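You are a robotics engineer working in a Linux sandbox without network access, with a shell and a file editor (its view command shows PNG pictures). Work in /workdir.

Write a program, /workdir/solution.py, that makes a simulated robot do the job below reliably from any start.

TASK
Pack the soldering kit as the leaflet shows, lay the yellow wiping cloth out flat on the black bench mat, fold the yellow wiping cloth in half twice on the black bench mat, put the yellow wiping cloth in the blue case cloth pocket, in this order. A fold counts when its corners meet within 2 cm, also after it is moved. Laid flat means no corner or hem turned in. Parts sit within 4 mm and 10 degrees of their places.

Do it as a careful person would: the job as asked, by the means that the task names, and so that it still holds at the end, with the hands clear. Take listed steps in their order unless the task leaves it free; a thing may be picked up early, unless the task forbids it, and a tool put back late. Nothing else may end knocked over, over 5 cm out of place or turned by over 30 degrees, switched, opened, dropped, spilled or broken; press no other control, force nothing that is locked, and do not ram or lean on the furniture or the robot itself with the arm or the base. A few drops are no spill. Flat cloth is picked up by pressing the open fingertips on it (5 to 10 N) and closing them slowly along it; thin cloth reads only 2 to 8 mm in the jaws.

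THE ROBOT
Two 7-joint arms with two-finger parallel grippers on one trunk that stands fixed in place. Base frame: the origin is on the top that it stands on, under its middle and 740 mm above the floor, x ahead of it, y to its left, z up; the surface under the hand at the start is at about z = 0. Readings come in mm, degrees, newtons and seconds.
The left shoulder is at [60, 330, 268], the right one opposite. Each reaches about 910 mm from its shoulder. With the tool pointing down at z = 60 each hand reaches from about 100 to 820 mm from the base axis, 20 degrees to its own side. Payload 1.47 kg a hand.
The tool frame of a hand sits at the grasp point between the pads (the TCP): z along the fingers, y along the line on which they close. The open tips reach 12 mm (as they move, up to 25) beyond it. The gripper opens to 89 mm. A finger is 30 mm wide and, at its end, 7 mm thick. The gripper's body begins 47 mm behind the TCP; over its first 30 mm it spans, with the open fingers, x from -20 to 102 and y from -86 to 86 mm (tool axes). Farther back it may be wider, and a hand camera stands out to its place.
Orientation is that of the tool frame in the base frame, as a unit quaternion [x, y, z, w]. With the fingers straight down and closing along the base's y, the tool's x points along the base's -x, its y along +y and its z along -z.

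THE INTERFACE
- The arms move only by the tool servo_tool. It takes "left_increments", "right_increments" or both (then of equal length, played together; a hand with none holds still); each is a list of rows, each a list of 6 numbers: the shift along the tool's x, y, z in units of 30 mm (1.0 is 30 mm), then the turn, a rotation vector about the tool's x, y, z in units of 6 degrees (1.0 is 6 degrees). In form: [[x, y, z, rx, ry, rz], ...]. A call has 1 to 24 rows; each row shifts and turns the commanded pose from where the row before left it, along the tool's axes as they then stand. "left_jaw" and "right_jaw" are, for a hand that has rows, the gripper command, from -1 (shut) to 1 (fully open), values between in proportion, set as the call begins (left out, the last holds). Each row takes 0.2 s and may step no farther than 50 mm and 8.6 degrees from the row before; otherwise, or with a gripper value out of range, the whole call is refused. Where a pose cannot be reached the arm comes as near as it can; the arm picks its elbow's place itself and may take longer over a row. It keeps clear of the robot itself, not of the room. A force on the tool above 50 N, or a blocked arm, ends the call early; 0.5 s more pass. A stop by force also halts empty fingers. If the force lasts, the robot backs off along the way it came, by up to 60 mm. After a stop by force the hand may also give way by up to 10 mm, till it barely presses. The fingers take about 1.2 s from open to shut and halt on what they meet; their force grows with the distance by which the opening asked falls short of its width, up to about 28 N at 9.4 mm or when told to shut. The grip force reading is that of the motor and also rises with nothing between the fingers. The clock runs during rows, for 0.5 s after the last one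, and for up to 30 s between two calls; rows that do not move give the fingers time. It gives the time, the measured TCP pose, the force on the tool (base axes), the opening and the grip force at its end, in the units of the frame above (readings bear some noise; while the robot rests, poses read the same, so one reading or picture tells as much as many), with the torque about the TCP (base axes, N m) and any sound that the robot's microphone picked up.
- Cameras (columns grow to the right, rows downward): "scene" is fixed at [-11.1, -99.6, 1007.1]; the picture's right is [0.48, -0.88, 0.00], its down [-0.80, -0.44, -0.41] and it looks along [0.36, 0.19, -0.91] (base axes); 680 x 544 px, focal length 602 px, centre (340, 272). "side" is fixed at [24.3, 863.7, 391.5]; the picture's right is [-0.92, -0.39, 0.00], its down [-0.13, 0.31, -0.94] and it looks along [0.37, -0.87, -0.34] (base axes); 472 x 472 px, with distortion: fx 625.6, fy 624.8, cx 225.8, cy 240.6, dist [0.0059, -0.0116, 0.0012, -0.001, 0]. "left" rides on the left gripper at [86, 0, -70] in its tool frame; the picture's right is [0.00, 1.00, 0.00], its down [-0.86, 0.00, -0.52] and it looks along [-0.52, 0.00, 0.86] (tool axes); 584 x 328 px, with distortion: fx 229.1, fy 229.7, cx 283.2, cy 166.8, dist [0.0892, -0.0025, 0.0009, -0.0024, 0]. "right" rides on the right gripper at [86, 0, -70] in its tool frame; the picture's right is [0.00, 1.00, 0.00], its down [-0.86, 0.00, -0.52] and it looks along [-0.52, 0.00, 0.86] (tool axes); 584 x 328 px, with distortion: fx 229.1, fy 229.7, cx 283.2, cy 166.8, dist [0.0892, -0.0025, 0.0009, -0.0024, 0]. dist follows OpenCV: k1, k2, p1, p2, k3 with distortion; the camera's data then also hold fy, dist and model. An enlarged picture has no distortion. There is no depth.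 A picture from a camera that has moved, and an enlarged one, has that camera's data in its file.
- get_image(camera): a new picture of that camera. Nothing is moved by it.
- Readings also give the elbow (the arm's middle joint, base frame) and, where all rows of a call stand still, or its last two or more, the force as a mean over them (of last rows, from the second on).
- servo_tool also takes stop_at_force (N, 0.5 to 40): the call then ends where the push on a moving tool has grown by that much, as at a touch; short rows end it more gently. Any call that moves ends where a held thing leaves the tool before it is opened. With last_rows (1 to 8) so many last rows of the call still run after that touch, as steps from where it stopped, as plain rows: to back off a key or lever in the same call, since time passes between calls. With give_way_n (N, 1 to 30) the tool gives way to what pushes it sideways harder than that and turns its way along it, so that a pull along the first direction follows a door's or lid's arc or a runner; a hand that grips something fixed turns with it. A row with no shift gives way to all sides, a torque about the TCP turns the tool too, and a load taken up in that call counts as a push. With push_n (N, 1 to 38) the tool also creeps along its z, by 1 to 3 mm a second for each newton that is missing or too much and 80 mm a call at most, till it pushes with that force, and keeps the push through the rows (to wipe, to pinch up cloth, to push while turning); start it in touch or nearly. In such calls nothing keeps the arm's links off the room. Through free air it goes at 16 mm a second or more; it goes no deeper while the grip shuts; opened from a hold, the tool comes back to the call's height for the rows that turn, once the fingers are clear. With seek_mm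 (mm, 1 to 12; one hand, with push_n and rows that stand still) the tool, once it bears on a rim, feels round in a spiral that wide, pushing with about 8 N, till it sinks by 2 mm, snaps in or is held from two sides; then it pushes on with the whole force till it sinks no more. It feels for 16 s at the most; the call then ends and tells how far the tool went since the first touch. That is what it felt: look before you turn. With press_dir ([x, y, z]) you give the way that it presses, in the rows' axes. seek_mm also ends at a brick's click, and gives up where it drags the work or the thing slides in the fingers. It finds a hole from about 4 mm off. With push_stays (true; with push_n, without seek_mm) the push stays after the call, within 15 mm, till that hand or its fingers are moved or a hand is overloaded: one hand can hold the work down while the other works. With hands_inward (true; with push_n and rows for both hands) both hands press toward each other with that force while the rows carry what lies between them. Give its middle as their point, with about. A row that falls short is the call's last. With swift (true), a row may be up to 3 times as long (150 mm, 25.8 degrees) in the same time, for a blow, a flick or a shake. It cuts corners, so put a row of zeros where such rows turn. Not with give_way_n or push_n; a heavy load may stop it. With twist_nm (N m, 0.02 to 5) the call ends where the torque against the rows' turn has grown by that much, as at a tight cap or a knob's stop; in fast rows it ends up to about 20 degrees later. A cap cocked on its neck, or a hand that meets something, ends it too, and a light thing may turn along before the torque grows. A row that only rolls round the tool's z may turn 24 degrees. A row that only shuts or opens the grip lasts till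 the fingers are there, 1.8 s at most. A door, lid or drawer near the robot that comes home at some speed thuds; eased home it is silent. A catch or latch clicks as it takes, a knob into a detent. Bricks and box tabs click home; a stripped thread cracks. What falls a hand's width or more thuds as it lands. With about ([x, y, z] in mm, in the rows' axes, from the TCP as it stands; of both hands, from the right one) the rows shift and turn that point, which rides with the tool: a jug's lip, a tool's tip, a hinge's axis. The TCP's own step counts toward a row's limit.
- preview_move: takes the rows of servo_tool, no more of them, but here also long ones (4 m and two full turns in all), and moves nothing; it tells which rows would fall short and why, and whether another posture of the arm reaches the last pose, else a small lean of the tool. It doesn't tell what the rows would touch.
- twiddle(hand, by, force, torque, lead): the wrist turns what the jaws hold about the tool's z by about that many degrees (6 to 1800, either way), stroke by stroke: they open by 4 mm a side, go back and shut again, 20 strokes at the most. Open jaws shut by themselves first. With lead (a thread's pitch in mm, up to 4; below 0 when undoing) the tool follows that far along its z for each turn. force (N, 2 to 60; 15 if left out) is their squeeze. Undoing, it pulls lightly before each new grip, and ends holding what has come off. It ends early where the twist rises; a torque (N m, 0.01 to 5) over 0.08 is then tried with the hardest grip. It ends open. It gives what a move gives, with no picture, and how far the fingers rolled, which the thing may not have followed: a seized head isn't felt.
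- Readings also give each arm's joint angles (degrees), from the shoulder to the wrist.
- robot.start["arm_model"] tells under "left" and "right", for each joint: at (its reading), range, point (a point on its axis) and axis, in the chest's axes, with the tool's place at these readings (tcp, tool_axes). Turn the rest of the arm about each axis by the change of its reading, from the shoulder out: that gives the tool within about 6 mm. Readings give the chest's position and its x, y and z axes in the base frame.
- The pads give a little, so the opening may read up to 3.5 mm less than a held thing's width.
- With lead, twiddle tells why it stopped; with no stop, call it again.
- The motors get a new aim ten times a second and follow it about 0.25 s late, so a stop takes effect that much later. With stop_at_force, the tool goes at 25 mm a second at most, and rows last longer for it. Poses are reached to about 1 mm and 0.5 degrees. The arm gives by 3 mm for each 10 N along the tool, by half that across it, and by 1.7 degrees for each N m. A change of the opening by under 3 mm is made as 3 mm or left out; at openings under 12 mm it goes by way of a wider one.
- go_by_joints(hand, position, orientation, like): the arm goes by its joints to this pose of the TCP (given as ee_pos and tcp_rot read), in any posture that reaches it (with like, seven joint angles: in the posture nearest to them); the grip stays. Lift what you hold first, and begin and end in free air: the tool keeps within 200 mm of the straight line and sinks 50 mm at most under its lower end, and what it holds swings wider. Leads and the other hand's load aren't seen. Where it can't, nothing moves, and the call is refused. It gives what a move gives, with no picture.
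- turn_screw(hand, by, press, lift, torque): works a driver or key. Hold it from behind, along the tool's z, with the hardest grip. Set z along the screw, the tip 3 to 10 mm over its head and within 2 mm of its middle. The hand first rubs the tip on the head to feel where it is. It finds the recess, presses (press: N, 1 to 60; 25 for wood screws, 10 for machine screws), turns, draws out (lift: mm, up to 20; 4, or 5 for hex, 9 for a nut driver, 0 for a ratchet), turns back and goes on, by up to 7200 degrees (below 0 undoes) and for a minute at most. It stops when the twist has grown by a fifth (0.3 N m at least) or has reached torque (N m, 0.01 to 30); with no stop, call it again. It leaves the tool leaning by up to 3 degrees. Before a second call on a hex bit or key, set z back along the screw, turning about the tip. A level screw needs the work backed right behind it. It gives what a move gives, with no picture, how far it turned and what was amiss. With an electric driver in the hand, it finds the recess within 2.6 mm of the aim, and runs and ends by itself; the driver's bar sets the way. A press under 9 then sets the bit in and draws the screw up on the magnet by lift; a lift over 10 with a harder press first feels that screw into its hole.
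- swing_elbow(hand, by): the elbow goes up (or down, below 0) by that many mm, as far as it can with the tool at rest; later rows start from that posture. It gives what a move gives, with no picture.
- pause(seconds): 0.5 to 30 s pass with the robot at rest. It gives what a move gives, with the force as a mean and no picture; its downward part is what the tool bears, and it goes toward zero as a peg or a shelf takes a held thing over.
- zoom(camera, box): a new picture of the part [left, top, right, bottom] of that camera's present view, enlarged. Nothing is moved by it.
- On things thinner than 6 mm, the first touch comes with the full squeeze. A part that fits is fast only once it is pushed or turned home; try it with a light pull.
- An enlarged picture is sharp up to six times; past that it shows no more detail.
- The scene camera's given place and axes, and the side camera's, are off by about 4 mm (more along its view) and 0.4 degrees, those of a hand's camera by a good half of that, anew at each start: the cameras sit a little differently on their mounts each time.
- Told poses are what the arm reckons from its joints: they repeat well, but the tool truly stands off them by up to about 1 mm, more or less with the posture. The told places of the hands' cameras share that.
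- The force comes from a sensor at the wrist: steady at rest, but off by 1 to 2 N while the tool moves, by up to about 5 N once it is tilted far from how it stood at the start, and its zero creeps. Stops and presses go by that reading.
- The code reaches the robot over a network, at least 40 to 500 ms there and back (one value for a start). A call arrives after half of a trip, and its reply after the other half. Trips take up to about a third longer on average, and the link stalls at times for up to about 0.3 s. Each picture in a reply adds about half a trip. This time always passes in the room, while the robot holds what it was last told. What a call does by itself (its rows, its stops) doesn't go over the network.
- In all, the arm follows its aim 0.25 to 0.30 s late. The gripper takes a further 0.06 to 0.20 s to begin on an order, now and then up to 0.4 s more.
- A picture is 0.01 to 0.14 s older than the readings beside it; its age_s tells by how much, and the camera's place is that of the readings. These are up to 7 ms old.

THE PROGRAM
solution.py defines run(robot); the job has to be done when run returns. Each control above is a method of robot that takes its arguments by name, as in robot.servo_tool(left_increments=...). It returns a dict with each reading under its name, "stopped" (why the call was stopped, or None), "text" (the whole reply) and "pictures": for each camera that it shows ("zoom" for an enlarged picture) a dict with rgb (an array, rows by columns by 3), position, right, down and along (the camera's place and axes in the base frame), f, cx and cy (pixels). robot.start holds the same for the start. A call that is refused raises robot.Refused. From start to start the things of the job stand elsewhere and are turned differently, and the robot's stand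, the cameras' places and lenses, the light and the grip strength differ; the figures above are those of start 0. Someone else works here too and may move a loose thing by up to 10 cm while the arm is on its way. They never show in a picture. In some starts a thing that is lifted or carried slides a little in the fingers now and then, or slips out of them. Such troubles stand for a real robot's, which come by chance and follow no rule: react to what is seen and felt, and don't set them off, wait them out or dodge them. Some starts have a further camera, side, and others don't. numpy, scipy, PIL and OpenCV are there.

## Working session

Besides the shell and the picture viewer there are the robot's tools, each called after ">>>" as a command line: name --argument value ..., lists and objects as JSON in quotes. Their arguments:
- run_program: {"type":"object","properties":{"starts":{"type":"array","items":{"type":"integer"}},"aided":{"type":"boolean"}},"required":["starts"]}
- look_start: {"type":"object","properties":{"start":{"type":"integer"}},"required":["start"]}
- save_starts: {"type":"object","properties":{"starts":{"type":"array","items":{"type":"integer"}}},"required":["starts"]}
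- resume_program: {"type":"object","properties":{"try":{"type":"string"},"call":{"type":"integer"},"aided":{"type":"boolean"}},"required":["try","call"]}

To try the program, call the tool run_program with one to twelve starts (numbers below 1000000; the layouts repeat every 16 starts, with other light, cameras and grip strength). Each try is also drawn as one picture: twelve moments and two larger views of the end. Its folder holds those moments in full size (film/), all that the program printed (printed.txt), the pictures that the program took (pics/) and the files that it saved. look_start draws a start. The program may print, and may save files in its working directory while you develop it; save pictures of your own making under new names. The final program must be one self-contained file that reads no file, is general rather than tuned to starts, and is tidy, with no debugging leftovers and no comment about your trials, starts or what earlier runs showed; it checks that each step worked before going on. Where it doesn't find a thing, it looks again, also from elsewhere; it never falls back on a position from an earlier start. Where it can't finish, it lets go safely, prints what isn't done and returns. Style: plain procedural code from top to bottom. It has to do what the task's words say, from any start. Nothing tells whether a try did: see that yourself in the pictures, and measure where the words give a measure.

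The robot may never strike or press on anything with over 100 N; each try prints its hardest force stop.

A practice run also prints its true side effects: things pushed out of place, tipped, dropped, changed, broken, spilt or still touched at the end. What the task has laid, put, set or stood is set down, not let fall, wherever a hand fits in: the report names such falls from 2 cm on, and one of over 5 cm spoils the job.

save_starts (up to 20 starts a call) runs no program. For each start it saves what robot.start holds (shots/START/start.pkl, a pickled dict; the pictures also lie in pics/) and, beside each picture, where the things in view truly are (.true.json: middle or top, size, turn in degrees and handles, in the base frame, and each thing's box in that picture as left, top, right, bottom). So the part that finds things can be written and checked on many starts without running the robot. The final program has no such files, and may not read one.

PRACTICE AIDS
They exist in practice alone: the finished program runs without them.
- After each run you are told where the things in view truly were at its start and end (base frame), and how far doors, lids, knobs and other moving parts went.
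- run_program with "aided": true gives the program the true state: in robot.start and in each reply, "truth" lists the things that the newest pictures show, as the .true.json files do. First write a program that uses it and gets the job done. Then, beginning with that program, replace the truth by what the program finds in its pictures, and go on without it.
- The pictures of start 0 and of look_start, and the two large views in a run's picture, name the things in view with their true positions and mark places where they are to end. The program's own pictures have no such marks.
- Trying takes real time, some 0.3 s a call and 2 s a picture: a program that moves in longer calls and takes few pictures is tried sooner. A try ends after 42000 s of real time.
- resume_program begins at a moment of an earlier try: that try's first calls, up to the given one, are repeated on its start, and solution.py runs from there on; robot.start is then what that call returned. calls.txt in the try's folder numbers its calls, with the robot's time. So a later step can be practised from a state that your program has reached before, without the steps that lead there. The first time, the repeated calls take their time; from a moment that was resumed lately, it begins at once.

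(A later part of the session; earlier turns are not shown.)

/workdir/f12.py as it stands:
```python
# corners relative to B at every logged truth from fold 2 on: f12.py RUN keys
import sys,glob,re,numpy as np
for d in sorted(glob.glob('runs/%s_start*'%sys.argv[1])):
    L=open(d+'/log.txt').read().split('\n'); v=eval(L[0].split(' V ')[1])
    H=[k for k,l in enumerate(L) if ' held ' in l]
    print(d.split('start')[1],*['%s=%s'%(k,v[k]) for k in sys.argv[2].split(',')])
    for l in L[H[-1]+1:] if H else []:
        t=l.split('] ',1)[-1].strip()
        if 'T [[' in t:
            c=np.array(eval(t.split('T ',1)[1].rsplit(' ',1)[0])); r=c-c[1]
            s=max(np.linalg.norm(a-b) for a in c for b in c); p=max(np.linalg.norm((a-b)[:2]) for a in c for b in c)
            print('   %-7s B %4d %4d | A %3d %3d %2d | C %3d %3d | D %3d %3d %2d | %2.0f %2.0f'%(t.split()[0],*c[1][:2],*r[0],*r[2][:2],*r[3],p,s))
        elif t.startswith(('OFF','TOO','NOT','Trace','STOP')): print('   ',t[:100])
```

>>> run_program --starts '[4032,4049,4066,4083,4100,4117,4134,4151,4169,4186,4203,4221]' --aided true

```text
start 4032: the program ran to its end; ended at 740 s after 479 calls; force stops 0; side effects: none; picture: runs/059_start4032/film.png
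truly, at the start (base frame, mm): orange gas can middle [416.0, -84.0, 55.0], turned -84.0 degrees; heat gel bottle middle [418.0, 152.0, 40.0], turned -45.0 degrees; red fitting brush middle [262.0, 80.0, 13.0], turned -93.0 degrees; blue fitting brush middle [235.0, 25.0, 13.0], turned -85.0 degrees; small flux tin middle [388.0, 42.0, 18.0], turned 101.0 degrees; green solder reel middle [335.0, 143.0, 23.0], turned 116.0 degrees; red tape spool middle [408.0, -26.0, 14.0], turned -177.0 degrees; brown abrasive block middle [288.0, -53.0, 15.0], turned -81.0 degrees; small olive box middle [221.0, 145.0, 16.0], turned 37.0 degrees; yellow wiping cloth middle [309.0, -221.0, 6.0], its own corners [[175.0, -148.0, 3.0], [168.0, -327.0, 1.0], [441.0, -354.0, 1.0], [446.0, -119.0, 4.0]], 64% lying open; black bench mat top [322.0, 0.0, 2.0], turned 90.0 degrees; blue case cloth pocket top [431.0, 330.0, 4.0], turned 90.0 degrees; soldering kit leaflet middle [595.0, -10.0, 133.0], turned -90.0 degrees; blue soldering case middle [345.0, 330.0, 19.0], turned -90.0 degrees; yellow pipe tail middle [363.0, -386.0, 49.0], turned 90.0 degrees; blue pipe tail middle [311.0, -386.0, 49.0], turned 90.0 degrees
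truly, at the end (base frame, mm): orange gas can middle [315.0, 404.0, 57.0], turned -85.0 degrees; heat gel bottle middle [315.0, 344.0, 42.0], turned -45.0 degrees; red fitting brush middle [314.0, 292.0, 64.0], turned 178.0 degrees; blue fitting brush middle [314.0, 248.0, 64.0], turned 178.0 degrees; small flux tin middle [253.0, 400.0, 20.0], turned 103.0 degrees; green solder reel middle [253.0, 326.0, 25.0], turned 116.0 degrees; red tape spool middle [254.0, 258.0, 16.0], turned -149.0 degrees; brown abrasive block middle [196.0, 377.0, 17.0], turned -89.0 degrees; small olive box middle [196.0, 276.0, 18.0], turned 91.0 degrees; yellow wiping cloth middle [417.0, 326.0, 9.0], its own corners [[492.0, 257.0, 12.0], [480.0, 246.0, 5.0], [481.0, 243.0, 6.0], [477.0, 243.0, 10.0]], 26% lying open; black bench mat top [322.0, 0.0, 2.0], turned 90.0 degrees; blue case cloth pocket top [431.0, 330.0, 4.0], turned 90.0 degrees; manifold leaflet middle [509.0, -670.0, 133.0], turned -90.0 degrees; blue pipe tail middle [311.0, -386.0, 49.0], turned 90.0 degrees; pressure reducer leaflet middle [468.0, 805.0, 133.0], turned -90.0 degrees; yellow pipe tail middle [363.0, -386.0, 49.0], turned 90.0 degrees

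start 4049: the program ran to its end; ended at 769 s after 478 calls; force stops 1, the hardest at 50 N; side effects: none; picture: runs/059_start4049/film.png
truly, at the start (base frame, mm): orange gas can middle [440.0, -15.0, 55.0], turned 139.0 degrees; heat gel bottle middle [247.0, -41.0, 40.0], turned -171.0 degrees; red fitting brush middle [275.0, 75.0, 13.0], turned -90.0 degrees; blue fitting brush middle [287.0, 26.0, 13.0], turned -93.0 degrees; small flux tin middle [424.0, 115.0, 18.0], turned -41.0 degrees; green solder reel middle [227.0, 134.0, 23.0], turned 167.0 degrees; red tape spool middle [327.0, 139.0, 14.0], turned 10.0 degrees; brown abrasive block middle [147.0, 41.0, 15.0], turned 78.0 degrees; small olive box middle [148.0, 140.0, 16.0], turned -98.0 degrees; yellow wiping cloth middle [303.0, -231.0, 9.0], its own corners [[169.0, -156.0, 3.0], [162.0, -336.0, 1.0], [435.0, -362.0, 1.0], [440.0, -127.0, 3.0]], 64% lying open; black bench mat top [322.0, 0.0, 2.0], turned 90.0 degrees; blue case cloth pocket top [431.0, 330.0, 4.0], turned 90.0 degrees; blue soldering case middle [345.0, 330.0, 19.0], turned -90.0 degrees; soldering kit leaflet middle [595.0, -10.0, 133.0], turned -90.0 degrees; yellow pipe tail middle [363.0, -386.0, 49.0], turned 90.0 degrees; blue pipe tail middle [311.0, -386.0, 49.0], turned 90.0 degrees
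truly, at the end (base frame, mm): orange gas can middle [315.0, 404.0, 57.0], turned 139.0 degrees; heat gel bottle middle [314.0, 342.0, 42.0], turned -172.0 degrees; red fitting brush middle [314.0, 292.0, 64.0], turned 179.0 degrees; blue fitting brush middle [316.0, 248.0, 64.0], turned 178.0 degrees; small flux tin middle [253.0, 400.0, 20.0], turned -40.0 degrees; green solder reel middle [252.0, 327.0, 25.0], turned 168.0 degrees; red tape spool middle [254.0, 257.0, 16.0], turned 12.0 degrees; brown abrasive block middle [195.0, 377.0, 17.0], turned 90.0 degrees; small olive box middle [195.0, 275.0, 18.0], turned -89.0 degrees; yellow wiping cloth middle [418.0, 332.0, 10.0], its own corners [[494.0, 253.0, 8.0], [483.0, 261.0, 5.0], [485.0, 257.0, 6.0], [488.0, 251.0, 8.0]], 26% lying open; black bench mat top [322.0, 0.0, 2.0], turned 90.0 degrees; blue case cloth pocket top [431.0, 330.0, 4.0], turned 90.0 degrees; manifold leaflet middle [509.0, -670.0, 133.0], turned -90.0 degrees; blue pipe tail middle [311.0, -386.0, 49.0], turned 90.0 degrees; yellow pipe tail middle [363.0, -386.0, 49.0], turned 90.0 degrees; pressure reducer leaflet middle [468.0, 805.0, 133.0], turned -90.0 degrees

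start 4066: the program ran to its end; ended at 691 s after 463 calls; force stops 1, the hardest at 50 N; side effects: none; picture: runs/059_start4066/film.png
truly, at the start (base frame, mm): orange gas can middle [353.0, -46.0, 55.0], turned 63.0 degrees; heat gel bottle middle [300.0, 157.0, 40.0], turned 151.0 degrees; red fitting brush middle [269.0, 68.0, 13.0], turned -103.0 degrees; blue fitting brush middle [240.0, -13.0, 13.0], turned -92.0 degrees; small flux tin middle [386.0, 68.0, 18.0], turned -91.0 degrees; green solder reel middle [393.0, 159.0, 23.0], turned 167.0 degrees; red tape spool middle [424.0, -3.0, 14.0], turned -36.0 degrees; brown abrasive block middle [174.0, -62.0, 15.0], turned -7.0 degrees; small olive box middle [197.0, 145.0, 16.0], turned -27.0 degrees; yellow wiping cloth middle [309.0, -221.0, 6.0], its own corners [[175.0, -148.0, 3.0], [168.0, -327.0, 1.0], [441.0, -354.0, 1.0], [446.0, -119.0, 4.0]], 64% lying open; black bench mat top [322.0, 0.0, 2.0], turned 90.0 degrees; blue case cloth pocket top [431.0, 330.0, 4.0], turned 90.0 degrees; soldering kit leaflet middle [595.0, -10.0, 133.0], turned -90.0 degrees; yellow pipe tail middle [363.0, -386.0, 49.0], turned 90.0 degrees; blue soldering case middle [345.0, 330.0, 19.0], turned -90.0 degrees; blue pipe tail middle [311.0, -386.0, 49.0], turned 90.0 degrees
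truly, at the end (base frame, mm): orange gas can middle [315.0, 406.0, 57.0], turned 67.0 degrees; heat gel bottle middle [314.0, 344.0, 42.0], turned 151.0 degrees; red fitting brush middle [315.0, 291.0, 64.0], turned -178.0 degrees; blue fitting brush middle [315.0, 247.0, 64.0], turned -179.0 degrees; small flux tin middle [253.0, 401.0, 20.0], turned 169.0 degrees; green solder reel middle [252.0, 326.0, 25.0], turned 169.0 degrees; red tape spool middle [252.0, 258.0, 16.0], turned -37.0 degrees; brown abrasive block middle [197.0, 378.0, 17.0], turned -90.0 degrees; small olive box middle [196.0, 276.0, 18.0], turned -90.0 degrees; yellow wiping cloth middle [419.0, 315.0, 9.0], its own corners [[497.0, 243.0, 10.0], [484.0, 239.0, 5.0], [487.0, 234.0, 6.0], [487.0, 239.0, 9.0]], 27% lying open; black bench mat top [322.0, 0.0, 2.0], turned 90.0 degrees; blue case cloth pocket top [431.0, 330.0, 4.0], turned 90.0 degrees; manifold leaflet middle [509.0, -670.0, 133.0], turned -90.0 degrees; new cartridge middle [205.0, 665.0, 30.0], turned 90.0 degrees; blue pipe tail middle [311.0, -386.0, 49.0], turned 90.0 degrees; yellow pipe tail middle [363.0, -386.0, 49.0], turned 90.0 degrees

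start 4083: the program ran to its end; ended at 867 s after 600 calls; force stops 1, the hardest at 50 N; side effects: none; picture: runs/059_start4083/film.png
truly, at the start (base frame, mm): orange gas can middle [390.0, 125.0, 55.0], turned 40.0 degrees; heat gel bottle middle [376.0, 191.0, 40.0], turned 178.0 degrees; red fitting brush middle [274.0, 161.0, 13.0], turned -105.0 degrees; blue fitting brush middle [271.0, 101.0, 13.0], turned -94.0 degrees; small flux tin middle [361.0, 23.0, 18.0], turned -59.0 degrees; green solder reel middle [417.0, 264.0, 23.0], turned 90.0 degrees; red tape spool middle [172.0, 187.0, 14.0], turned -177.0 degrees; brown abrasive block middle [213.0, 31.0, 15.0], turned -50.0 degrees; small olive box middle [217.0, 251.0, 16.0], turned -154.0 degrees; yellow wiping cloth middle [256.0, -123.0, 10.0], its own corners [[124.0, -45.0, 1.0], [117.0, -227.0, 1.0], [390.0, -250.0, 1.0], [392.0, -16.0, 3.0]], 64% lying open; black bench mat top [323.0, 100.0, 2.0], turned 90.0 degrees; blue case cloth pocket top [431.0, 430.0, 4.0], turned 90.0 degrees; soldering kit leaflet middle [595.0, 90.0, 133.0], turned -90.0 degrees; blue soldering case middle [345.0, 430.0, 19.0], turned -90.0 degrees; yellow pipe tail middle [363.0, -286.0, 49.0], turned 90.0 degrees; blue pipe tail middle [311.0, -286.0, 49.0], turned 90.0 degrees
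truly, at the end (base frame, mm): orange gas can middle [315.0, 505.0, 57.0], turned 39.0 degrees; heat gel bottle middle [314.0, 443.0, 42.0], turned 177.0 degrees; red fitting brush middle [315.0, 391.0, 64.0], turned -180.0 degrees; blue fitting brush middle [315.0, 348.0, 64.0], turned 180.0 degrees; small flux tin middle [254.0, 501.0, 20.0], turned -89.0 degrees; green solder reel middle [253.0, 426.0, 25.0], turned 90.0 degrees; red tape spool middle [252.0, 356.0, 16.0], turned -176.0 degrees; brown abrasive block middle [196.0, 477.0, 17.0], turned -90.0 degrees; small olive box middle [197.0, 374.0, 18.0], turned -90.0 degrees; yellow wiping cloth middle [426.0, 422.0, 9.0], its own corners [[516.0, 355.0, 9.0], [494.0, 358.0, 5.0], [500.0, 355.0, 6.0], [496.0, 343.0, 8.0]], 27% lying open; black bench mat top [323.0, 100.0, 2.0], turned 90.0 degrees; blue case cloth pocket top [432.0, 430.0, 4.0], turned 90.0 degrees; manifold leaflet middle [509.0, -570.0, 133.0], turned -90.0 degrees; push-fit stop end middle [194.0, -559.0, 15.0], turned 90.0 degrees; yellow valve handle middle [188.0, -610.0, 10.0], turned -99.0 degrees; push-fit stop end middle [182.0, -506.0, 15.0], turned 90.0 degrees

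start 4100: the program ran to its end; ended at 705 s after 437 calls; force stops 0; side effects: none; picture: runs/059_start4100/film.png
truly, at the start (base frame, mm): orange gas can middle [437.0, 115.0, 55.0], turned 47.0 degrees; heat gel bottle middle [234.0, 137.0, 40.0], turned 13.0 degrees; red fitting brush middle [278.0, 68.0, 13.0], turned -98.0 degrees; blue fitting brush middle [273.0, 4.0, 13.0], turned -80.0 degrees; small flux tin middle [424.0, -73.0, 18.0], turned 137.0 degrees; green solder reel middle [349.0, 143.0, 23.0], turned -91.0 degrees; red tape spool middle [253.0, -90.0, 14.0], turned -122.0 degrees; brown abrasive block middle [158.0, 26.0, 15.0], turned -56.0 degrees; small olive box middle [383.0, 38.0, 16.0], turned 100.0 degrees; yellow wiping cloth middle [309.0, -221.0, 6.0], its own corners [[175.0, -148.0, 3.0], [168.0, -327.0, 1.0], [441.0, -354.0, 1.0], [446.0, -119.0, 4.0]], 64% lying open; black bench mat top [322.0, 0.0, 2.0], turned 90.0 degrees; blue case cloth pocket top [431.0, 330.0, 4.0], turned 90.0 degrees; blue soldering case middle [345.0, 330.0, 19.0], turned -90.0 degrees; soldering kit leaflet middle [595.0, -10.0, 133.0], turned -90.0 degrees; yellow pipe tail middle [363.0, -386.0, 49.0], turned 90.0 degrees; blue pipe tail middle [311.0, -386.0, 49.0], turned 90.0 degrees
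truly, at the end (base frame, mm): orange gas can middle [315.0, 405.0, 57.0], turned 46.0 degrees; heat gel bottle middle [316.0, 343.0, 42.0], turned 13.0 degrees; red fitting brush middle [315.0, 293.0, 64.0], turned -172.0 degrees; blue fitting brush middle [314.0, 249.0, 64.0], turned -178.0 degrees; small flux tin middle [252.0, 401.0, 20.0], turned 136.0 degrees; green solder reel middle [252.0, 327.0, 25.0], turned -91.0 degrees; red tape spool middle [254.0, 258.0, 16.0], turned -108.0 degrees; brown abrasive block middle [196.0, 379.0, 17.0], turned -91.0 degrees; small olive box middle [196.0, 276.0, 18.0], turned 90.0 degrees; yellow wiping cloth middle [425.0, 316.0, 9.0], its own corners [[513.0, 260.0, 8.0], [497.0, 247.0, 5.0], [498.0, 242.0, 7.0], [497.0, 240.0, 9.0]], 27% lying open; black bench mat top [322.0, 0.0, 2.0], turned 90.0 degrees; blue case cloth pocket top [431.0, 330.0, 4.0], turned 90.0 degrees; manifold leaflet middle [509.0, -670.0, 133.0], turned -90.0 degrees; new cartridge middle [205.0, 665.0, 30.0], turned 90.0 degrees; push-fit stop end middle [194.0, -553.0, 15.0], turned 90.0 degrees; blue pipe tail middle [311.0, -386.0, 49.0], turned 90.0 degrees

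start 4117: the program ran to its end; ended at 718 s after 446 calls; force stops 1, the hardest at 50 N; side effects: none; picture: runs/059_start4117/film.png
truly, at the start (base frame, mm): orange gas can middle [144.0, -132.0, 54.0], turned -35.0 degrees; heat gel bottle middle [379.0, -120.0, 40.0], turned -20.0 degrees; red fitting brush middle [277.0, -82.0, 13.0], turned -87.0 degrees; blue fitting brush middle [264.0, -140.0, 13.0], turned -89.0 degrees; small flux tin middle [361.0, -231.0, 18.0], turned -56.0 degrees; green solder reel middle [396.0, -12.0, 23.0], turned 59.0 degrees; red tape spool middle [308.0, -8.0, 14.0], turned 142.0 degrees; brown abrasive block middle [266.0, -235.0, 15.0], turned 95.0 degrees; small olive box middle [193.0, 25.0, 16.0], turned -14.0 degrees; yellow wiping cloth middle [296.0, -385.0, 9.0], its own corners [[164.0, -305.0, 3.0], [154.0, -486.0, 1.0], [426.0, -516.0, 1.0], [434.0, -282.0, 3.0]], 64% lying open; black bench mat top [323.0, -150.0, 2.0], turned 90.0 degrees; blue case cloth pocket top [431.0, 180.0, 4.0], turned 90.0 degrees; soldering kit leaflet middle [595.0, -160.0, 133.0], turned -90.0 degrees; yellow pipe tail middle [363.0, -536.0, 49.0], turned 90.0 degrees; blue pipe tail middle [311.0, -536.0, 49.0], turned 90.0 degrees; blue soldering case middle [345.0, 180.0, 19.0], turned -90.0 degrees
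truly, at the end (base frame, mm): orange gas can middle [315.0, 254.0, 57.0], turned -38.0 degrees; heat gel bottle middle [316.0, 193.0, 42.0], turned -18.0 degrees; red fitting brush middle [315.0, 142.0, 64.0], turned 180.0 degrees; blue fitting brush middle [315.0, 98.0, 64.0], turned 180.0 degrees; small flux tin middle [251.0, 251.0, 20.0], turned -58.0 degrees; green solder reel middle [253.0, 177.0, 25.0], turned 58.0 degrees; red tape spool middle [252.0, 108.0, 16.0], turned 140.0 degrees; brown abrasive block middle [196.0, 229.0, 17.0], turned 90.0 degrees; small olive box middle [196.0, 126.0, 18.0], turned -90.0 degrees; yellow wiping cloth middle [416.0, 176.0, 10.0], its own corners [[486.0, 105.0, 14.0], [484.0, 100.0, 5.0], [485.0, 98.0, 7.0], [476.0, 93.0, 9.0]], 26% lying open; black bench mat top [323.0, -150.0, 2.0], turned 90.0 degrees; blue case cloth pocket top [432.0, 180.0, 4.0], turned 90.0 degrees; pressure reducer leaflet middle [469.0, 655.0, 133.0], turned -90.0 degrees; blue pipe tail middle [311.0, -536.0, 49.0], turned 90.0 degrees; yellow pipe tail middle [363.0, -536.0, 49.0], turned 90.0 degrees; red pipe tail middle [259.0, -536.0, 49.0], turned 90.0 degrees

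start 4134: the program ran to its end; ended at 825 s after 456 calls; force stops 1, the hardest at 50 N; side effects: none; picture: runs/059_start4134/film.png
truly, at the start (base frame, mm): orange gas can middle [426.0, -42.0, 55.0], turned -14.0 degrees; heat gel bottle middle [400.0, 42.0, 40.0], turned 58.0 degrees; red fitting brush middle [299.0, 78.0, 13.0], turned -91.0 degrees; blue fitting brush middle [295.0, 28.0, 13.0], turned -90.0 degrees; small flux tin middle [338.0, -61.0, 18.0], turned -90.0 degrees; green solder reel middle [388.0, 146.0, 23.0], turned -134.0 degrees; red tape spool middle [233.0, -70.0, 14.0], turned 8.0 degrees; brown abrasive block middle [169.0, -12.0, 15.0], turned 106.0 degrees; small olive box middle [293.0, 140.0, 16.0], turned -148.0 degrees; yellow wiping cloth middle [309.0, -221.0, 6.0], its own corners [[175.0, -148.0, 3.0], [168.0, -327.0, 1.0], [441.0, -354.0, 1.0], [446.0, -119.0, 4.0]], 64% lying open; black bench mat top [322.0, 0.0, 2.0], turned 90.0 degrees; blue case cloth pocket top [431.0, 330.0, 4.0], turned 90.0 degrees; soldering kit leaflet middle [595.0, -10.0, 133.0], turned -90.0 degrees; yellow pipe tail middle [363.0, -386.0, 49.0], turned 90.0 degrees; blue pipe tail middle [311.0, -386.0, 49.0], turned 90.0 degrees; blue soldering case middle [345.0, 330.0, 19.0], turned -90.0 degrees
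truly, at the end (base frame, mm): orange gas can middle [316.0, 404.0, 57.0], turned -12.0 degrees; heat gel bottle middle [314.0, 343.0, 42.0], turned 58.0 degrees; red fitting brush middle [314.0, 291.0, 64.0], turned -178.0 degrees; blue fitting brush middle [315.0, 248.0, 64.0], turned -177.0 degrees; small flux tin middle [254.0, 400.0, 20.0], turned -91.0 degrees; green solder reel middle [251.0, 326.0, 25.0], turned -134.0 degrees; red tape spool middle [252.0, 257.0, 16.0], turned 10.0 degrees; brown abrasive block middle [197.0, 378.0, 17.0], turned 90.0 degrees; small olive box middle [196.0, 276.0, 18.0], turned -90.0 degrees; yellow wiping cloth middle [418.0, 328.0, 10.0], its own corners [[488.0, 248.0, 19.0], [486.0, 255.0, 5.0], [487.0, 252.0, 7.0], [480.0, 246.0, 10.0]], 25% lying open; black bench mat top [322.0, 0.0, 2.0], turned 90.0 degrees; blue case cloth pocket top [431.0, 330.0, 4.0], turned 90.0 degrees; manifold leaflet middle [509.0, -670.0, 133.0], turned -90.0 degrees; new cartridge middle [205.0, 665.0, 30.0], turned 90.0 degrees; blue pipe tail middle [311.0, -386.0, 49.0], turned 90.0 degrees; yellow pipe tail middle [363.0, -386.0, 49.0], turned 90.0 degrees

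start 4151: the program ran to its end; ended at 846 s after 556 calls; force stops 0; side effects: none; picture: runs/059_start4151/film.png
truly, at the start (base frame, mm): orange gas can middle [412.0, 37.0, 55.0], turned 143.0 degrees; heat gel bottle middle [316.0, 139.0, 40.0], turned -6.0 degrees; red fitting brush middle [275.0, 75.0, 13.0], turned -90.0 degrees; blue fitting brush middle [299.0, 27.0, 13.0], turned -87.0 degrees; small flux tin middle [343.0, -44.0, 18.0], turned 78.0 degrees; green solder reel middle [194.0, 127.0, 23.0], turned 86.0 degrees; red tape spool middle [417.0, 113.0, 14.0], turned -161.0 degrees; brown abrasive block middle [213.0, -64.0, 15.0], turned -103.0 degrees; small olive box middle [252.0, 148.0, 16.0], turned -88.0 degrees; yellow wiping cloth middle [321.0, -236.0, 10.0], its own corners [[188.0, -158.0, 3.0], [180.0, -338.0, 1.0], [453.0, -365.0, 1.0], [459.0, -132.0, 3.0]], 64% lying open; black bench mat top [322.0, 0.0, 2.0], turned 90.0 degrees; blue case cloth pocket top [431.0, 330.0, 4.0], turned 90.0 degrees; soldering kit leaflet middle [595.0, -10.0, 133.0], turned -90.0 degrees; blue soldering case middle [345.0, 330.0, 19.0], turned -90.0 degrees; yellow pipe tail middle [363.0, -386.0, 49.0], turned 90.0 degrees; blue pipe tail middle [311.0, -386.0, 49.0], turned 90.0 degrees
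truly, at the end (base frame, mm): orange gas can middle [315.0, 405.0, 57.0], turned 144.0 degrees; heat gel bottle middle [315.0, 343.0, 42.0], turned -6.0 degrees; red fitting brush middle [314.0, 292.0, 64.0], turned -180.0 degrees; blue fitting brush middle [314.0, 248.0, 64.0], turned -180.0 degrees; small flux tin middle [253.0, 400.0, 20.0], turned 80.0 degrees; green solder reel middle [251.0, 327.0, 25.0], turned 84.0 degrees; red tape spool middle [253.0, 256.0, 16.0], turned -163.0 degrees; brown abrasive block middle [196.0, 378.0, 17.0], turned -90.0 degrees; small olive box middle [196.0, 276.0, 18.0], turned -90.0 degrees; yellow wiping cloth middle [422.0, 324.0, 10.0], its own corners [[505.0, 252.0, 15.0], [491.0, 256.0, 5.0], [495.0, 255.0, 7.0], [491.0, 246.0, 8.0]], 24% lying open; black bench mat top [322.0, 0.0, 2.0], turned 90.0 degrees; blue case cloth pocket top [431.0, 330.0, 4.0], turned 90.0 degrees; manifold leaflet middle [509.0, -670.0, 133.0], turned -90.0 degrees; push-fit stop end middle [194.0, -553.0, 15.0], turned 90.0 degrees; blue pipe tail middle [311.0, -386.0, 49.0], turned 90.0 degrees; yellow pipe tail middle [363.0, -386.0, 49.0], turned 90.0 degrees

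start 4169: the program ran to its end; ended at 709 s after 469 calls; force stops 0; side effects: none; picture: runs/059_start4169/film.png
truly, at the start (base frame, mm): orange gas can middle [422.0, 76.0, 55.0], turned -108.0 degrees; heat gel bottle middle [442.0, 143.0, 40.0], turned -30.0 degrees; red fitting brush middle [272.0, 73.0, 13.0], turned -88.0 degrees; blue fitting brush middle [283.0, 17.0, 13.0], turned -102.0 degrees; small flux tin middle [434.0, -56.0, 18.0], turned -84.0 degrees; green solder reel middle [345.0, 158.0, 23.0], turned -143.0 degrees; red tape spool middle [342.0, -101.0, 14.0], turned 2.0 degrees; brown abrasive block middle [157.0, -32.0, 15.0], turned 14.0 degrees; small olive box middle [204.0, 136.0, 16.0], turned -97.0 degrees; yellow wiping cloth middle [309.0, -221.0, 6.0], its own corners [[175.0, -148.0, 3.0], [168.0, -327.0, 1.0], [441.0, -354.0, 1.0], [446.0, -119.0, 4.0]], 64% lying open; black bench mat top [322.0, 0.0, 2.0], turned 90.0 degrees; blue case cloth pocket top [431.0, 330.0, 4.0], turned 90.0 degrees; soldering kit leaflet middle [595.0, -10.0, 133.0], turned -90.0 degrees; yellow pipe tail middle [363.0, -386.0, 49.0], turned 90.0 degrees; blue soldering case middle [345.0, 330.0, 19.0], turned -90.0 degrees; blue pipe tail middle [311.0, -386.0, 49.0], turned 90.0 degrees
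truly, at the end (base frame, mm): orange gas can middle [313.0, 404.0, 57.0], turned -109.0 degrees; heat gel bottle middle [314.0, 344.0, 42.0], turned -34.0 degrees; red fitting brush middle [315.0, 291.0, 64.0], turned -179.0 degrees; blue fitting brush middle [315.0, 247.0, 64.0], turned -180.0 degrees; small flux tin middle [253.0, 401.0, 20.0], turned -84.0 degrees; green solder reel middle [251.0, 326.0, 25.0], turned -138.0 degrees; red tape spool middle [251.0, 259.0, 16.0], turned 18.0 degrees; brown abrasive block middle [196.0, 377.0, 17.0], turned 90.0 degrees; small olive box middle [195.0, 274.0, 18.0], turned -90.0 degrees; yellow wiping cloth middle [418.0, 315.0, 9.0], its own corners [[498.0, 244.0, 10.0], [479.0, 237.0, 5.0], [482.0, 234.0, 6.0], [491.0, 242.0, 9.0]], 27% lying open; black bench mat top [322.0, 0.0, 2.0], turned 90.0 degrees; blue case cloth pocket top [431.0, 330.0, 4.0], turned 90.0 degrees; manifold leaflet middle [509.0, -670.0, 133.0], turned -90.0 degrees; new cartridge middle [205.0, 665.0, 30.0], turned 90.0 degrees; push-fit stop end middle [194.0, -553.0, 15.0], turned 90.0 degrees; blue pipe tail middle [311.0, -386.0, 49.0], turned 90.0 degrees

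start 4186: the program ran to its end; ended at 903 s after 492 calls; force stops 0; side effects: none; picture: runs/059_start4186/film.png
truly, at the start (base frame, mm): orange gas can middle [400.0, 23.0, 55.0], turned 100.0 degrees; heat gel bottle middle [413.0, 119.0, 40.0], turned 48.0 degrees; red fitting brush middle [272.0, 64.0, 13.0], turned -105.0 degrees; blue fitting brush middle [273.0, -33.0, 13.0], turned -107.0 degrees; small flux tin middle [423.0, -58.0, 18.0], turned -27.0 degrees; green solder reel middle [290.0, 146.0, 23.0], turned 38.0 degrees; red tape spool middle [149.0, 45.0, 14.0], turned -128.0 degrees; brown abrasive block middle [146.0, -36.0, 15.0], turned 162.0 degrees; small olive box middle [182.0, 160.0, 16.0], turned 69.0 degrees; yellow wiping cloth middle [309.0, -221.0, 6.0], its own corners [[175.0, -148.0, 3.0], [168.0, -327.0, 1.0], [441.0, -354.0, 1.0], [446.0, -119.0, 4.0]], 64% lying open; black bench mat top [322.0, 0.0, 2.0], turned 90.0 degrees; blue case cloth pocket top [431.0, 330.0, 4.0], turned 90.0 degrees; soldering kit leaflet middle [595.0, -10.0, 133.0], turned -90.0 degrees; blue soldering case middle [345.0, 330.0, 19.0], turned -90.0 degrees; yellow pipe tail middle [363.0, -386.0, 49.0], turned 90.0 degrees; blue pipe tail middle [311.0, -386.0, 49.0], turned 90.0 degrees
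truly, at the end (base frame, mm): orange gas can middle [316.0, 405.0, 57.0], turned 100.0 degrees; heat gel bottle middle [315.0, 343.0, 42.0], turned 48.0 degrees; red fitting brush middle [315.0, 292.0, 64.0], turned 176.0 degrees; blue fitting brush middle [314.0, 249.0, 64.0], turned 178.0 degrees; small flux tin middle [252.0, 399.0, 20.0], turned -29.0 degrees; green solder reel middle [253.0, 326.0, 25.0], turned 38.0 degrees; red tape spool middle [253.0, 256.0, 16.0], turned -130.0 degrees; brown abrasive block middle [196.0, 378.0, 17.0], turned 90.0 degrees; small olive box middle [196.0, 276.0, 18.0], turned 90.0 degrees; yellow wiping cloth middle [426.0, 318.0, 10.0], its own corners [[510.0, 242.0, 5.0], [494.0, 255.0, 5.0], [504.0, 259.0, 5.0], [466.0, 246.0, 7.0]], 26% lying open; black bench mat top [322.0, 0.0, 2.0], turned 90.0 degrees; blue case cloth pocket top [431.0, 330.0, 4.0], turned 90.0 degrees; manifold leaflet middle [509.0, -670.0, 133.0], turned -90.0 degrees; new cartridge middle [205.0, 665.0, 30.0], turned 90.0 degrees; blue pipe tail middle [311.0, -386.0, 49.0], turned 90.0 degrees; yellow pipe tail middle [363.0, -386.0, 49.0], turned 90.0 degrees

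start 4203: the program ran to its end; ended at 662 s after 458 calls; force stops 1, the hardest at 50 N; side effects: none; picture: runs/059_start4203/film.png
truly, at the start (base frame, mm): orange gas can middle [417.0, -236.0, 55.0], turned -126.0 degrees; heat gel bottle middle [177.0, -150.0, 40.0], turned 168.0 degrees; red fitting brush middle [275.0, -120.0, 13.0], turned -89.0 degrees; blue fitting brush middle [278.0, -178.0, 13.0], turned -83.0 degrees; small flux tin middle [385.0, -163.0, 18.0], turned 90.0 degrees; green solder reel middle [430.0, -90.0, 23.0], turned 159.0 degrees; red tape spool middle [346.0, -257.0, 14.0], turned 71.0 degrees; brown abrasive block middle [208.0, -238.0, 15.0], turned 170.0 degrees; small olive box middle [268.0, -49.0, 16.0], turned -135.0 degrees; yellow wiping cloth middle [309.0, -421.0, 6.0], its own corners [[175.0, -348.0, 3.0], [167.0, -527.0, 1.0], [441.0, -554.0, 1.0], [446.0, -320.0, 4.0]], 64% lying open; black bench mat top [322.0, -200.0, 2.0], turned 90.0 degrees; blue case cloth pocket top [431.0, 130.0, 4.0], turned 90.0 degrees; yellow pipe tail middle [363.0, -586.0, 49.0], turned 90.0 degrees; blue pipe tail middle [311.0, -586.0, 49.0], turned 90.0 degrees; red pipe tail middle [259.0, -586.0, 49.0], turned 90.0 degrees; white pipe liner middle [363.0, -634.0, 17.0], turned 90.0 degrees
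truly, at the end (base frame, mm): orange gas can middle [316.0, 203.0, 57.0], turned -127.0 degrees; heat gel bottle middle [315.0, 142.0, 42.0], turned 169.0 degrees; red fitting brush middle [315.0, 91.0, 64.0], turned 180.0 degrees; blue fitting brush middle [314.0, 49.0, 64.0], turned 179.0 degrees; small flux tin middle [252.0, 200.0, 20.0], turned 90.0 degrees; green solder reel middle [253.0, 126.0, 25.0], turned 160.0 degrees; red tape spool middle [254.0, 57.0, 16.0], turned 87.0 degrees; brown abrasive block middle [196.0, 177.0, 17.0], turned 90.0 degrees; small olive box middle [195.0, 74.0, 18.0], turned -90.0 degrees; yellow wiping cloth middle [422.0, 125.0, 9.0], its own corners [[501.0, 55.0, 10.0], [484.0, 50.0, 5.0], [491.0, 48.0, 6.0], [484.0, 40.0, 10.0]], 27% lying open; black bench mat top [322.0, -200.0, 2.0], turned 90.0 degrees; blue case cloth pocket top [431.0, 130.0, 4.0], turned 90.0 degrees; pressure reducer leaflet middle [469.0, 605.0, 133.0], turned -90.0 degrees; blue pipe tail middle [311.0, -586.0, 49.0], turned 90.0 degrees; yellow pipe tail middle [363.0, -586.0, 49.0], turned 90.0 degrees; red pipe tail middle [259.0, -586.0, 49.0], turned 90.0 degrees

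start 4221: the program ran to its end; ended at 821 s after 483 calls; force stops 0; side effects: none; picture: runs/059_start4221/film.png
truly, at the start (base frame, mm): orange gas can middle [250.0, 136.0, 55.0], turned -14.0 degrees; heat gel bottle middle [410.0, 126.0, 40.0], turned 23.0 degrees; red fitting brush middle [288.0, 69.0, 13.0], turned -90.0 degrees; blue fitting brush middle [286.0, -3.0, 13.0], turned -90.0 degrees; small flux tin middle [402.0, 56.0, 18.0], turned -2.0 degrees; green solder reel middle [356.0, -70.0, 23.0], turned 85.0 degrees; red tape spool middle [154.0, 45.0, 14.0], turned 54.0 degrees; brown abrasive block middle [247.0, -91.0, 15.0], turned -33.0 degrees; small olive box middle [165.0, 146.0, 16.0], turned -16.0 degrees; yellow wiping cloth middle [339.0, -221.0, 10.0], its own corners [[207.0, -139.0, 3.0], [196.0, -319.0, 1.0], [468.0, -352.0, 1.0], [479.0, -119.0, 3.0]], 64% lying open; black bench mat top [323.0, 0.0, 2.0], turned 90.0 degrees; blue case cloth pocket top [431.0, 330.0, 4.0], turned 90.0 degrees; soldering kit leaflet middle [595.0, -10.0, 133.0], turned -90.0 degrees; blue soldering case middle [345.0, 330.0, 19.0], turned -90.0 degrees; yellow pipe tail middle [363.0, -386.0, 49.0], turned 90.0 degrees; blue pipe tail middle [311.0, -386.0, 49.0], turned 90.0 degrees
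truly, at the end (base frame, mm): orange gas can middle [315.0, 405.0, 57.0], turned -14.0 degrees; heat gel bottle middle [314.0, 343.0, 42.0], turned 23.0 degrees; red fitting brush middle [314.0, 291.0, 64.0], turned 180.0 degrees; blue fitting brush middle [315.0, 247.0, 64.0], turned -180.0 degrees; small flux tin middle [254.0, 400.0, 20.0], turned -5.0 degrees; green solder reel middle [252.0, 326.0, 25.0], turned 85.0 degrees; red tape spool middle [252.0, 257.0, 16.0], turned 53.0 degrees; brown abrasive block middle [197.0, 377.0, 17.0], turned -91.0 degrees; small olive box middle [196.0, 274.0, 18.0], turned -89.0 degrees; yellow wiping cloth middle [427.0, 322.0, 11.0], its own corners [[514.0, 229.0, 27.0], [489.0, 293.0, 5.0], [493.0, 289.0, 6.0], [477.0, 225.0, 26.0]], 28% lying open; black bench mat top [323.0, 0.0, 2.0], turned 90.0 degrees; blue case cloth pocket top [431.0, 330.0, 4.0], turned 90.0 degrees; manifold leaflet middle [509.0, -670.0, 133.0], turned -90.0 degrees; push-fit stop end middle [194.0, -553.0, 15.0], turned 90.0 degrees; pressure reducer leaflet middle [469.0, 805.0, 133.0], turned -90.0 degrees; blue pipe tail middle [311.0, -386.0, 49.0], turned 90.0 degrees
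```

```bash
cd /workdir; python3 f12.py 059 lean,stroke,beyond,reach4,off4,push4
```

```text
4032 lean=0 stroke=20 beyond=7 reach4=28 off4=0 push4=8
   laid    B  124 -167 | A   2   8 19 | C   3  -2 | D   3  -4 20 | 12 21
   i82     B  124 -167 | A   4   4 10 | C   3  -2 | D   5  -7  9 | 11 12
   i50     B  124 -167 | A   5   0 10 | C   3  -2 | D   5  -7  5 |  9 11
   i17     B  124 -167 | A   7   0  5 | C   3  -2 | D   5  -7  3 |  9  9
   k17     B  124 -167 | A   8   2  5 | C   3  -2 | D   5  -8  3 | 10 11
   cloth   B  124 -167 | A   8   2  5 | C   3  -2 | D   5  -8  3 | 10 11
   lifted  B  119 -141 | A   9  10  5 | C   3  -1 | D   1  -3  3 | 15 15
   in      B  159  247 | A  12  12  7 | C   1  -2 | D  -4  -3  5 | 22 22
   cloth   B  159  247 | A  12  11  7 | C   1  -3 | D  -3  -3  5 | 21 21
4049 lean=0 stroke=20 beyond=7 reach4=50 off4=0 push4=8
   laid    B  123 -169 | A   0   1 26 | C   4  -3 | D   3 -12 11 | 13 26
   i17     B  123 -169 | A   6  -7  7 | C   4  -3 | D   5 -12  2 | 13 13
   k17     B  123 -169 | A  10  -5  4 | C   4  -3 | D   5 -11  3 | 12 12
   k55     B  123 -169 | A  11  -8  3 | C   4  -3 | D   6 -12  2 | 14 14
   cloth   B  123 -169 | A  11  -8  3 | C   4  -3 | D   6 -12  2 | 14 14
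   lifted  B  123 -136 | A  11  -4  4 | C   4  -1 | D   6  -8  3 | 12 12
   in      B  160  264 | A  12  -7  3 | C   2  -4 | D   6 -10  3 | 14 14
   cloth   B  160  261 | A  11  -8  3 | C   2  -4 | D   5 -10  3 | 14 14
4066 lean=0 stroke=50 beyond=3 reach4=36 off4=0 push4=14
   laid    B  123 -164 | A  -1 -14 13 | C   4  -8 | D  -1 -13  6 | 14 19
   i17     B  123 -164 | A   0 -16  7 | C   4  -8 | D   0 -13  5 | 16 17
   k17     B  123 -164 | A   3 -15  6 | C   4  -8 | D   0 -13  4 | 15 16
   cloth   B  123 -164 | A   3 -15  6 | C   4  -8 | D   0 -13  4 | 15 16
   lifted  B  123 -151 | A  13   2  5 | C   4  -6 | D   4  -1  3 | 13 14
   in      B  161  241 | A  13   3  5 | C   3  -6 | D   3   0  4 | 13 14
   cloth   B  161  240 | A  13   4  5 | C   3  -5 | D   3   0  4 | 14 14
4083 lean=0 stroke=20 beyond=7 reach4=36 off4=18 push4=8
   laid    B  122 -166 | A  -6 -12 15 | C   4  -5 | D  -4 -16  6 | 16 20
   k17     B  122 -167 | A  -1 -11 10 | C   4  -4 | D  -5 -14  5 | 15 16
   k55     B  122 -166 | A   2 -15  4 | C   4  -7 | D  -4 -18  3 | 18 19
   k82     B  122 -166 | A   3 -22  4 | C   4  -8 | D  -4 -22  1 | 22 23
   cloth   B  122 -166 | A   3 -22  4 | C   4  -8 | D  -4 -22  1 | 22 23
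   lifted  B  130 -138 | A  22  -2  3 | C   7  -3 | D   1 -16  2 | 25 25
   in      B  170  261 | A  23  -3  4 | C   7  -3 | D   3 -16  3 | 24 24
   cloth   B  170  259 | A  22  -3  4 | C   6  -3 | D   2 -15  3 | 23 23
4100 lean=40 stroke=20 beyond=7 reach4=28 off4=18 push4=8
   laid    B  123 -169 | A  -6  -3 23 | C   4  -3 | D  -4 -12  8 | 13 24
   i17     B  123 -169 | A  -2  -9 10 | C   4  -3 | D  -3 -12  6 | 12 14
   k17     B  123 -169 | A   4  -5  5 | C   4  -3 | D  -2 -10  3 | 10 11
   cloth   B  123 -169 | A   4  -5  5 | C   4  -3 | D  -2 -10  3 | 10 11
   lifted  B  127 -149 | A  16  14  4 | C   2  -4 | D  -1  -6  4 | 26 26
   in      B  174  247 | A  15  15  4 | C   2  -5 | D   0  -7  4 | 27 27
   cloth   B  174  246 | A  16  13  3 | C   1  -5 | D   0  -7  4 | 26 26
4117 lean=40 stroke=50 beyond=3 reach4=50 off4=0 push4=14
   laid    B  120 -169 | A  -4   0 17 | C   5  -2 | D  -3  -7  7 |  9 18
   i30     B  120 -169 | A  -1  -4 11 | C   5  -2 | D  -2  -7  6 |  9 12
   k30     B  121 -169 | A   0   1 12 | C   4  -2 | D  -2  -5  4 |  7 12
   cloth   B  121 -169 | A   0   1 12 | C   4  -2 | D  -2  -5  4 |  7 12
   lifted  B  122 -141 | A   1   7 11 | C   1   0 | D  -6  -3  4 | 12 14
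   in      B  161  252 | A   2   5  9 | C   1  -2 | D  -8  -8  4 | 16 17
   cloth   B  161  251 | A   2   5  9 | C   1  -2 | D  -8  -7  4 | 16 16
4134 lean=0 stroke=20 beyond=7 reach4=28 off4=0 push4=8
   laid    B  125 -167 | A  -5   3 30 | C   4  -5 | D  -1 -11  6 | 15 31
   i82     B  125 -167 | A  -6 -14 13 | C   4  -5 | D   0 -12  7 | 15 20
   i50     B  125 -167 | A  -5 -14 13 | C   4  -5 | D   1 -12  7 | 15 20
   i17     B  125 -167 | A  -3 -15 11 | C   4  -5 | D   1 -12  6 | 15 19
   k17     B  125 -167 | A   1 -12 12 | C   4  -5 | D   0 -12  5 | 12 17
   cloth   B  125 -167 | A   1 -12 12 | C   4  -5 | D   0 -12  5 | 12 17
   lifted  B  125 -135 | A   3  -4 12 | C   3  -1 | D  -2  -6  6 |  7 13
   in      B  162  254 | A   2  -7 14 | C   1  -3 | D  -6  -9  5 | 11 16
   cloth   B  162  254 | A   2  -7 14 | C   1  -3 | D  -6  -9  5 | 11 16
4151 lean=0 stroke=20 beyond=7 reach4=50 off4=0 push4=8
   laid    B  122 -165 | A -12   7 39 | C   3  -5 | D -10 -16  0 | 23 45
   i17     B  122 -165 | A  -5 -17 10 | C   3  -5 | D  -7 -18  0 | 19 20
   k17     B  122 -165 | A  -3 -15 11 | C   3  -5 | D  -7 -17  0 | 18 19
   k55     B  122 -165 | A  -3 -14 14 | C   3  -5 | D  -6 -17  0 | 18 20
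   cloth   B  122 -165 | A  -3 -14 14 | C   3  -5 | D  -6 -17  0 | 18 20
   lifted  B  128 -134 | A  11  -1 12 | C   5  -2 | D   0  -9  3 | 14 16
   in      B  167  259 | A  14  -3 10 | C   4  -1 | D   0 -10  3 | 16 17
   cloth   B  167  256 | A  14  -4 10 | C   4  -1 | D   0 -10  3 | 15 18
4169 lean=0 stroke=50 beyond=3 reach4=36 off4=0 push4=14
   laid    B  122 -167 | A  -3  -6 16 | C   3  -3 | D   0  -9 11 |  9 17
   i17     B  122 -167 | A   1 -10  9 | C   3  -4 | D   2 -10  7 | 10 13
   k17     B  122 -167 | A   4  -9  8 | C   3  -4 | D   1 -10  6 | 10 13
   cloth   B  122 -167 | A   4  -9  8 | C   3  -4 | D   1 -10  6 | 10 13
   lifted  B  124 -145 | A  10  -1  7 | C   4  -3 | D   5  -4  5 | 10 12
   in      B  155  239 | A  19   7  5 | C   3  -3 | D  13   5  4 | 20 21
   cloth   B  155  238 | A  19   7  5 | C   3  -3 | D  12   5  4 | 20 21
4186 lean=0 stroke=20 beyond=7 reach4=36 off4=18 push4=8
   laid    B  123 -165 | A   2   2 28 | C   2  -6 | D -42  -5  3 | 45 51
   k17     B  123 -165 | A   3 -15  7 | C   3  -6 | D -43  -4  3 | 47 47
   k55     B  123 -165 | A   7 -22  0 | C   3  -9 | D -41 -11  2 | 49 49
   k82     B  123 -165 | A   8 -22  0 | C   3  -9 | D -39 -11  3 | 48 48
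   cloth   B  123 -165 | A   8 -22  0 | C   3  -9 | D -39 -11  3 | 48 48
   lifted  B  127 -143 | A  17  -9  0 | C   9   2 | D -32  -5  3 | 49 49
   in      B  171  256 | A  16 -13  0 | C   9   4 | D -28  -9  2 | 44 44
   cloth   B  171  256 | A  16 -13  0 | C  10   4 | D -28  -9  2 | 44 44
4203 lean=40 stroke=20 beyond=7 reach4=28 off4=18 push4=8
   laid    B  120 -166 | A  -5  -1 27 | C   6  -7 | D  -3 -15  9 | 15 29
   i17     B  120 -166 | A  -1 -12  7 | C   6  -7 | D  -2 -15  6 | 15 16
   k17     B  120 -166 | A   2  -8  9 | C   7  -6 | D  -2 -13  4 | 13 14
   cloth   B  120 -166 | A   2  -8  9 | C   7  -6 | D  -2 -13  4 | 13 14
   lifted  B  121 -141 | A  16   7  7 | C   8  -2 | D   0  -8  5 | 22 22
   in      B  164  251 | A  16   6  5 | C   6  -2 | D  -1 -10  5 | 23 23
   cloth   B  163  250 | A  17   5  5 | C   7  -2 | D   0 -10  5 | 23 23
4221 lean=40 stroke=50 beyond=3 reach4=50 off4=0 push4=14
   laid    B  120 -165 | A  14 -58 23 | C   3  -2 | D -42 -84  4 | 94 94
   i30     B  120 -165 | A  16 -63 20 | C   3  -2 | D -41 -83  4 | 93 93
   k30     B  120 -165 | A  19 -66 18 | C   3  -2 | D -39 -83  2 | 92 92
   cloth   B  120 -165 | A  19 -66 18 | C   3  -2 | D -39 -83  2 | 92 92
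   lifted  B  124 -132 | A  25 -63 20 | C   5   1 | D -31 -81  1 | 90 90
   in      B  166  294 | A  25 -64 22 | C   4  -3 | D -12 -68 21 | 69 72
   cloth   B  166  294 | A  25 -64 22 | C   4  -4 | D -12 -68 21 | 69 72
```

```bash
cd /workdir && for d in runs/059_start*; do echo "${d#*start} $(grep -A99 FOLDED $d/log.txt | grep -E 'pinched|length|STOP|OFF' | sed 's/.*\]   //; s/pinched 0 //' | tr '\n' ' ' | cut -c1-170)"; done; grep -h ironing runs/059_start4032/log.txt runs/059_start4083/log.txt | cut -c20-200; grep -c ' cloth ' runs/059_start*/log.txt | tr '\n' ' '; grep -h STOP runs/059_start*/log.txt | cut -c1-60
```

```text
4032 length 0.0 40 [(9.0, 23.7)] length 9.8 38 [(3.8, 11.7)] [(3.2, 27.3)] 
4049 length 0.0 40 [(5.4, 21.7)] [(6.1, 11.2)] 
4066 length 0.0 40 [(3.2, 27.3)] [(11.5, 25.6)] 
4083 length 0.0 40 [(4.8, 18.5)] [(4.8, 27.7)] 
4100 length 0.0 40 [(5.5, 21.0)] [(10.0, 28.4)] 
4117 length 0.0 40 [(5.5, 17.6)] [(10.0, 23.7)] 
4134 length 0.0 40 [(4.7, 28.4)] [(3.1, 28.0)] 
4151 length 0.0 40 [(5.3, 27.7)] [(6.0, 22.7)] 
4169 length 0.0 40 [(5.5, 19.5)] [(11.6, 27.9)] 
4186 length 0.0 40 [(5.1, 17.5)] [(11.2, 23.1)] 
4203 length 0.0 40 [(5.2, 28.2)] [(3.5, 27.5)] 
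4221 length 0.0 40 [(7.3, 24.7)] length 6.08 38 [(3.1, 27.0)] [(9.9, 22.7)] 
 ironing 0:5/-2 0:6/0 13:6/0 22:2/1 32:4/2 42:7/-0 1.18 1.14
 ironing 0:4/1 0:9/-2 13:5/0 22:4/2 31:4/2 42:4/0 1.84 0.87
 ironing 0:-2/7 0:-3/8 13:-0/6 22:1/4 28:4/4 42:5/2 2.29 -1.05
 ironing 0:1/5 0:9/-3 13:5/1 22:9/-2 30:3/1 20:4/5 15:3/5 22:3/1 31:5/0 42:6/-1 2.15 1.63
 ironing 0:-8/13 0:-8/13 13:7/-1 22:5/0 30:1/3 21:4/4 14:3/6 22:5/2 31:5/1 42:6/-1 1.67 1.32
 ironing 0:-9/14 0:-7/12 13:5/-0 23:3/1 30:4/2 22:1/7 13:2/7 22:3/3 31:5/0 42:5/1 1.06 -0.15
 ironing 0:12/-8 0:17/-10 13:8/-4 23:7/-1 30:6/-1 21:2/7 12:6/4 22:4/0 31:3/1 42:6/-2 0.6 2.7
runs/059_start4032/log.txt:8 runs/059_start4049/log.txt:7 runs/059_start4066/log.txt:6 runs/059_start4083/log.txt:7 runs/059_start4100/log.txt:7 runs/059_start4117/log.txt:7 runs/059_start4134/log.txt:7 runs/059_start4151/log.txt:10 runs/059_start4169/log.txt:7 runs/059_start4186/log.txt:6 runs/059_start4203/log.txt:6 runs/059_start4221/log.txt:8 [2141 583.9 #362]   STOP in pinch 0 ['41:5/3', '41:4/3', '42
[2064 544.5 #365]   STOP in pinch 0 ['42:1/6', '42:4/3', '41
[2719 699.9 #482]   STOP in pinch 0 ['42:3/3', '41:4/2', '42
[2166 560.2 #345]   STOP in pinch 0 ['42:3/4', '42:3/4', '42
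[2285 625.4 #336]   STOP in pinch 0 ['42:4/3', '41:4/5', '42
[2048 523.1 #360]   STOP in pinch 0 ['42:2/3', '42:2/6', '42
```

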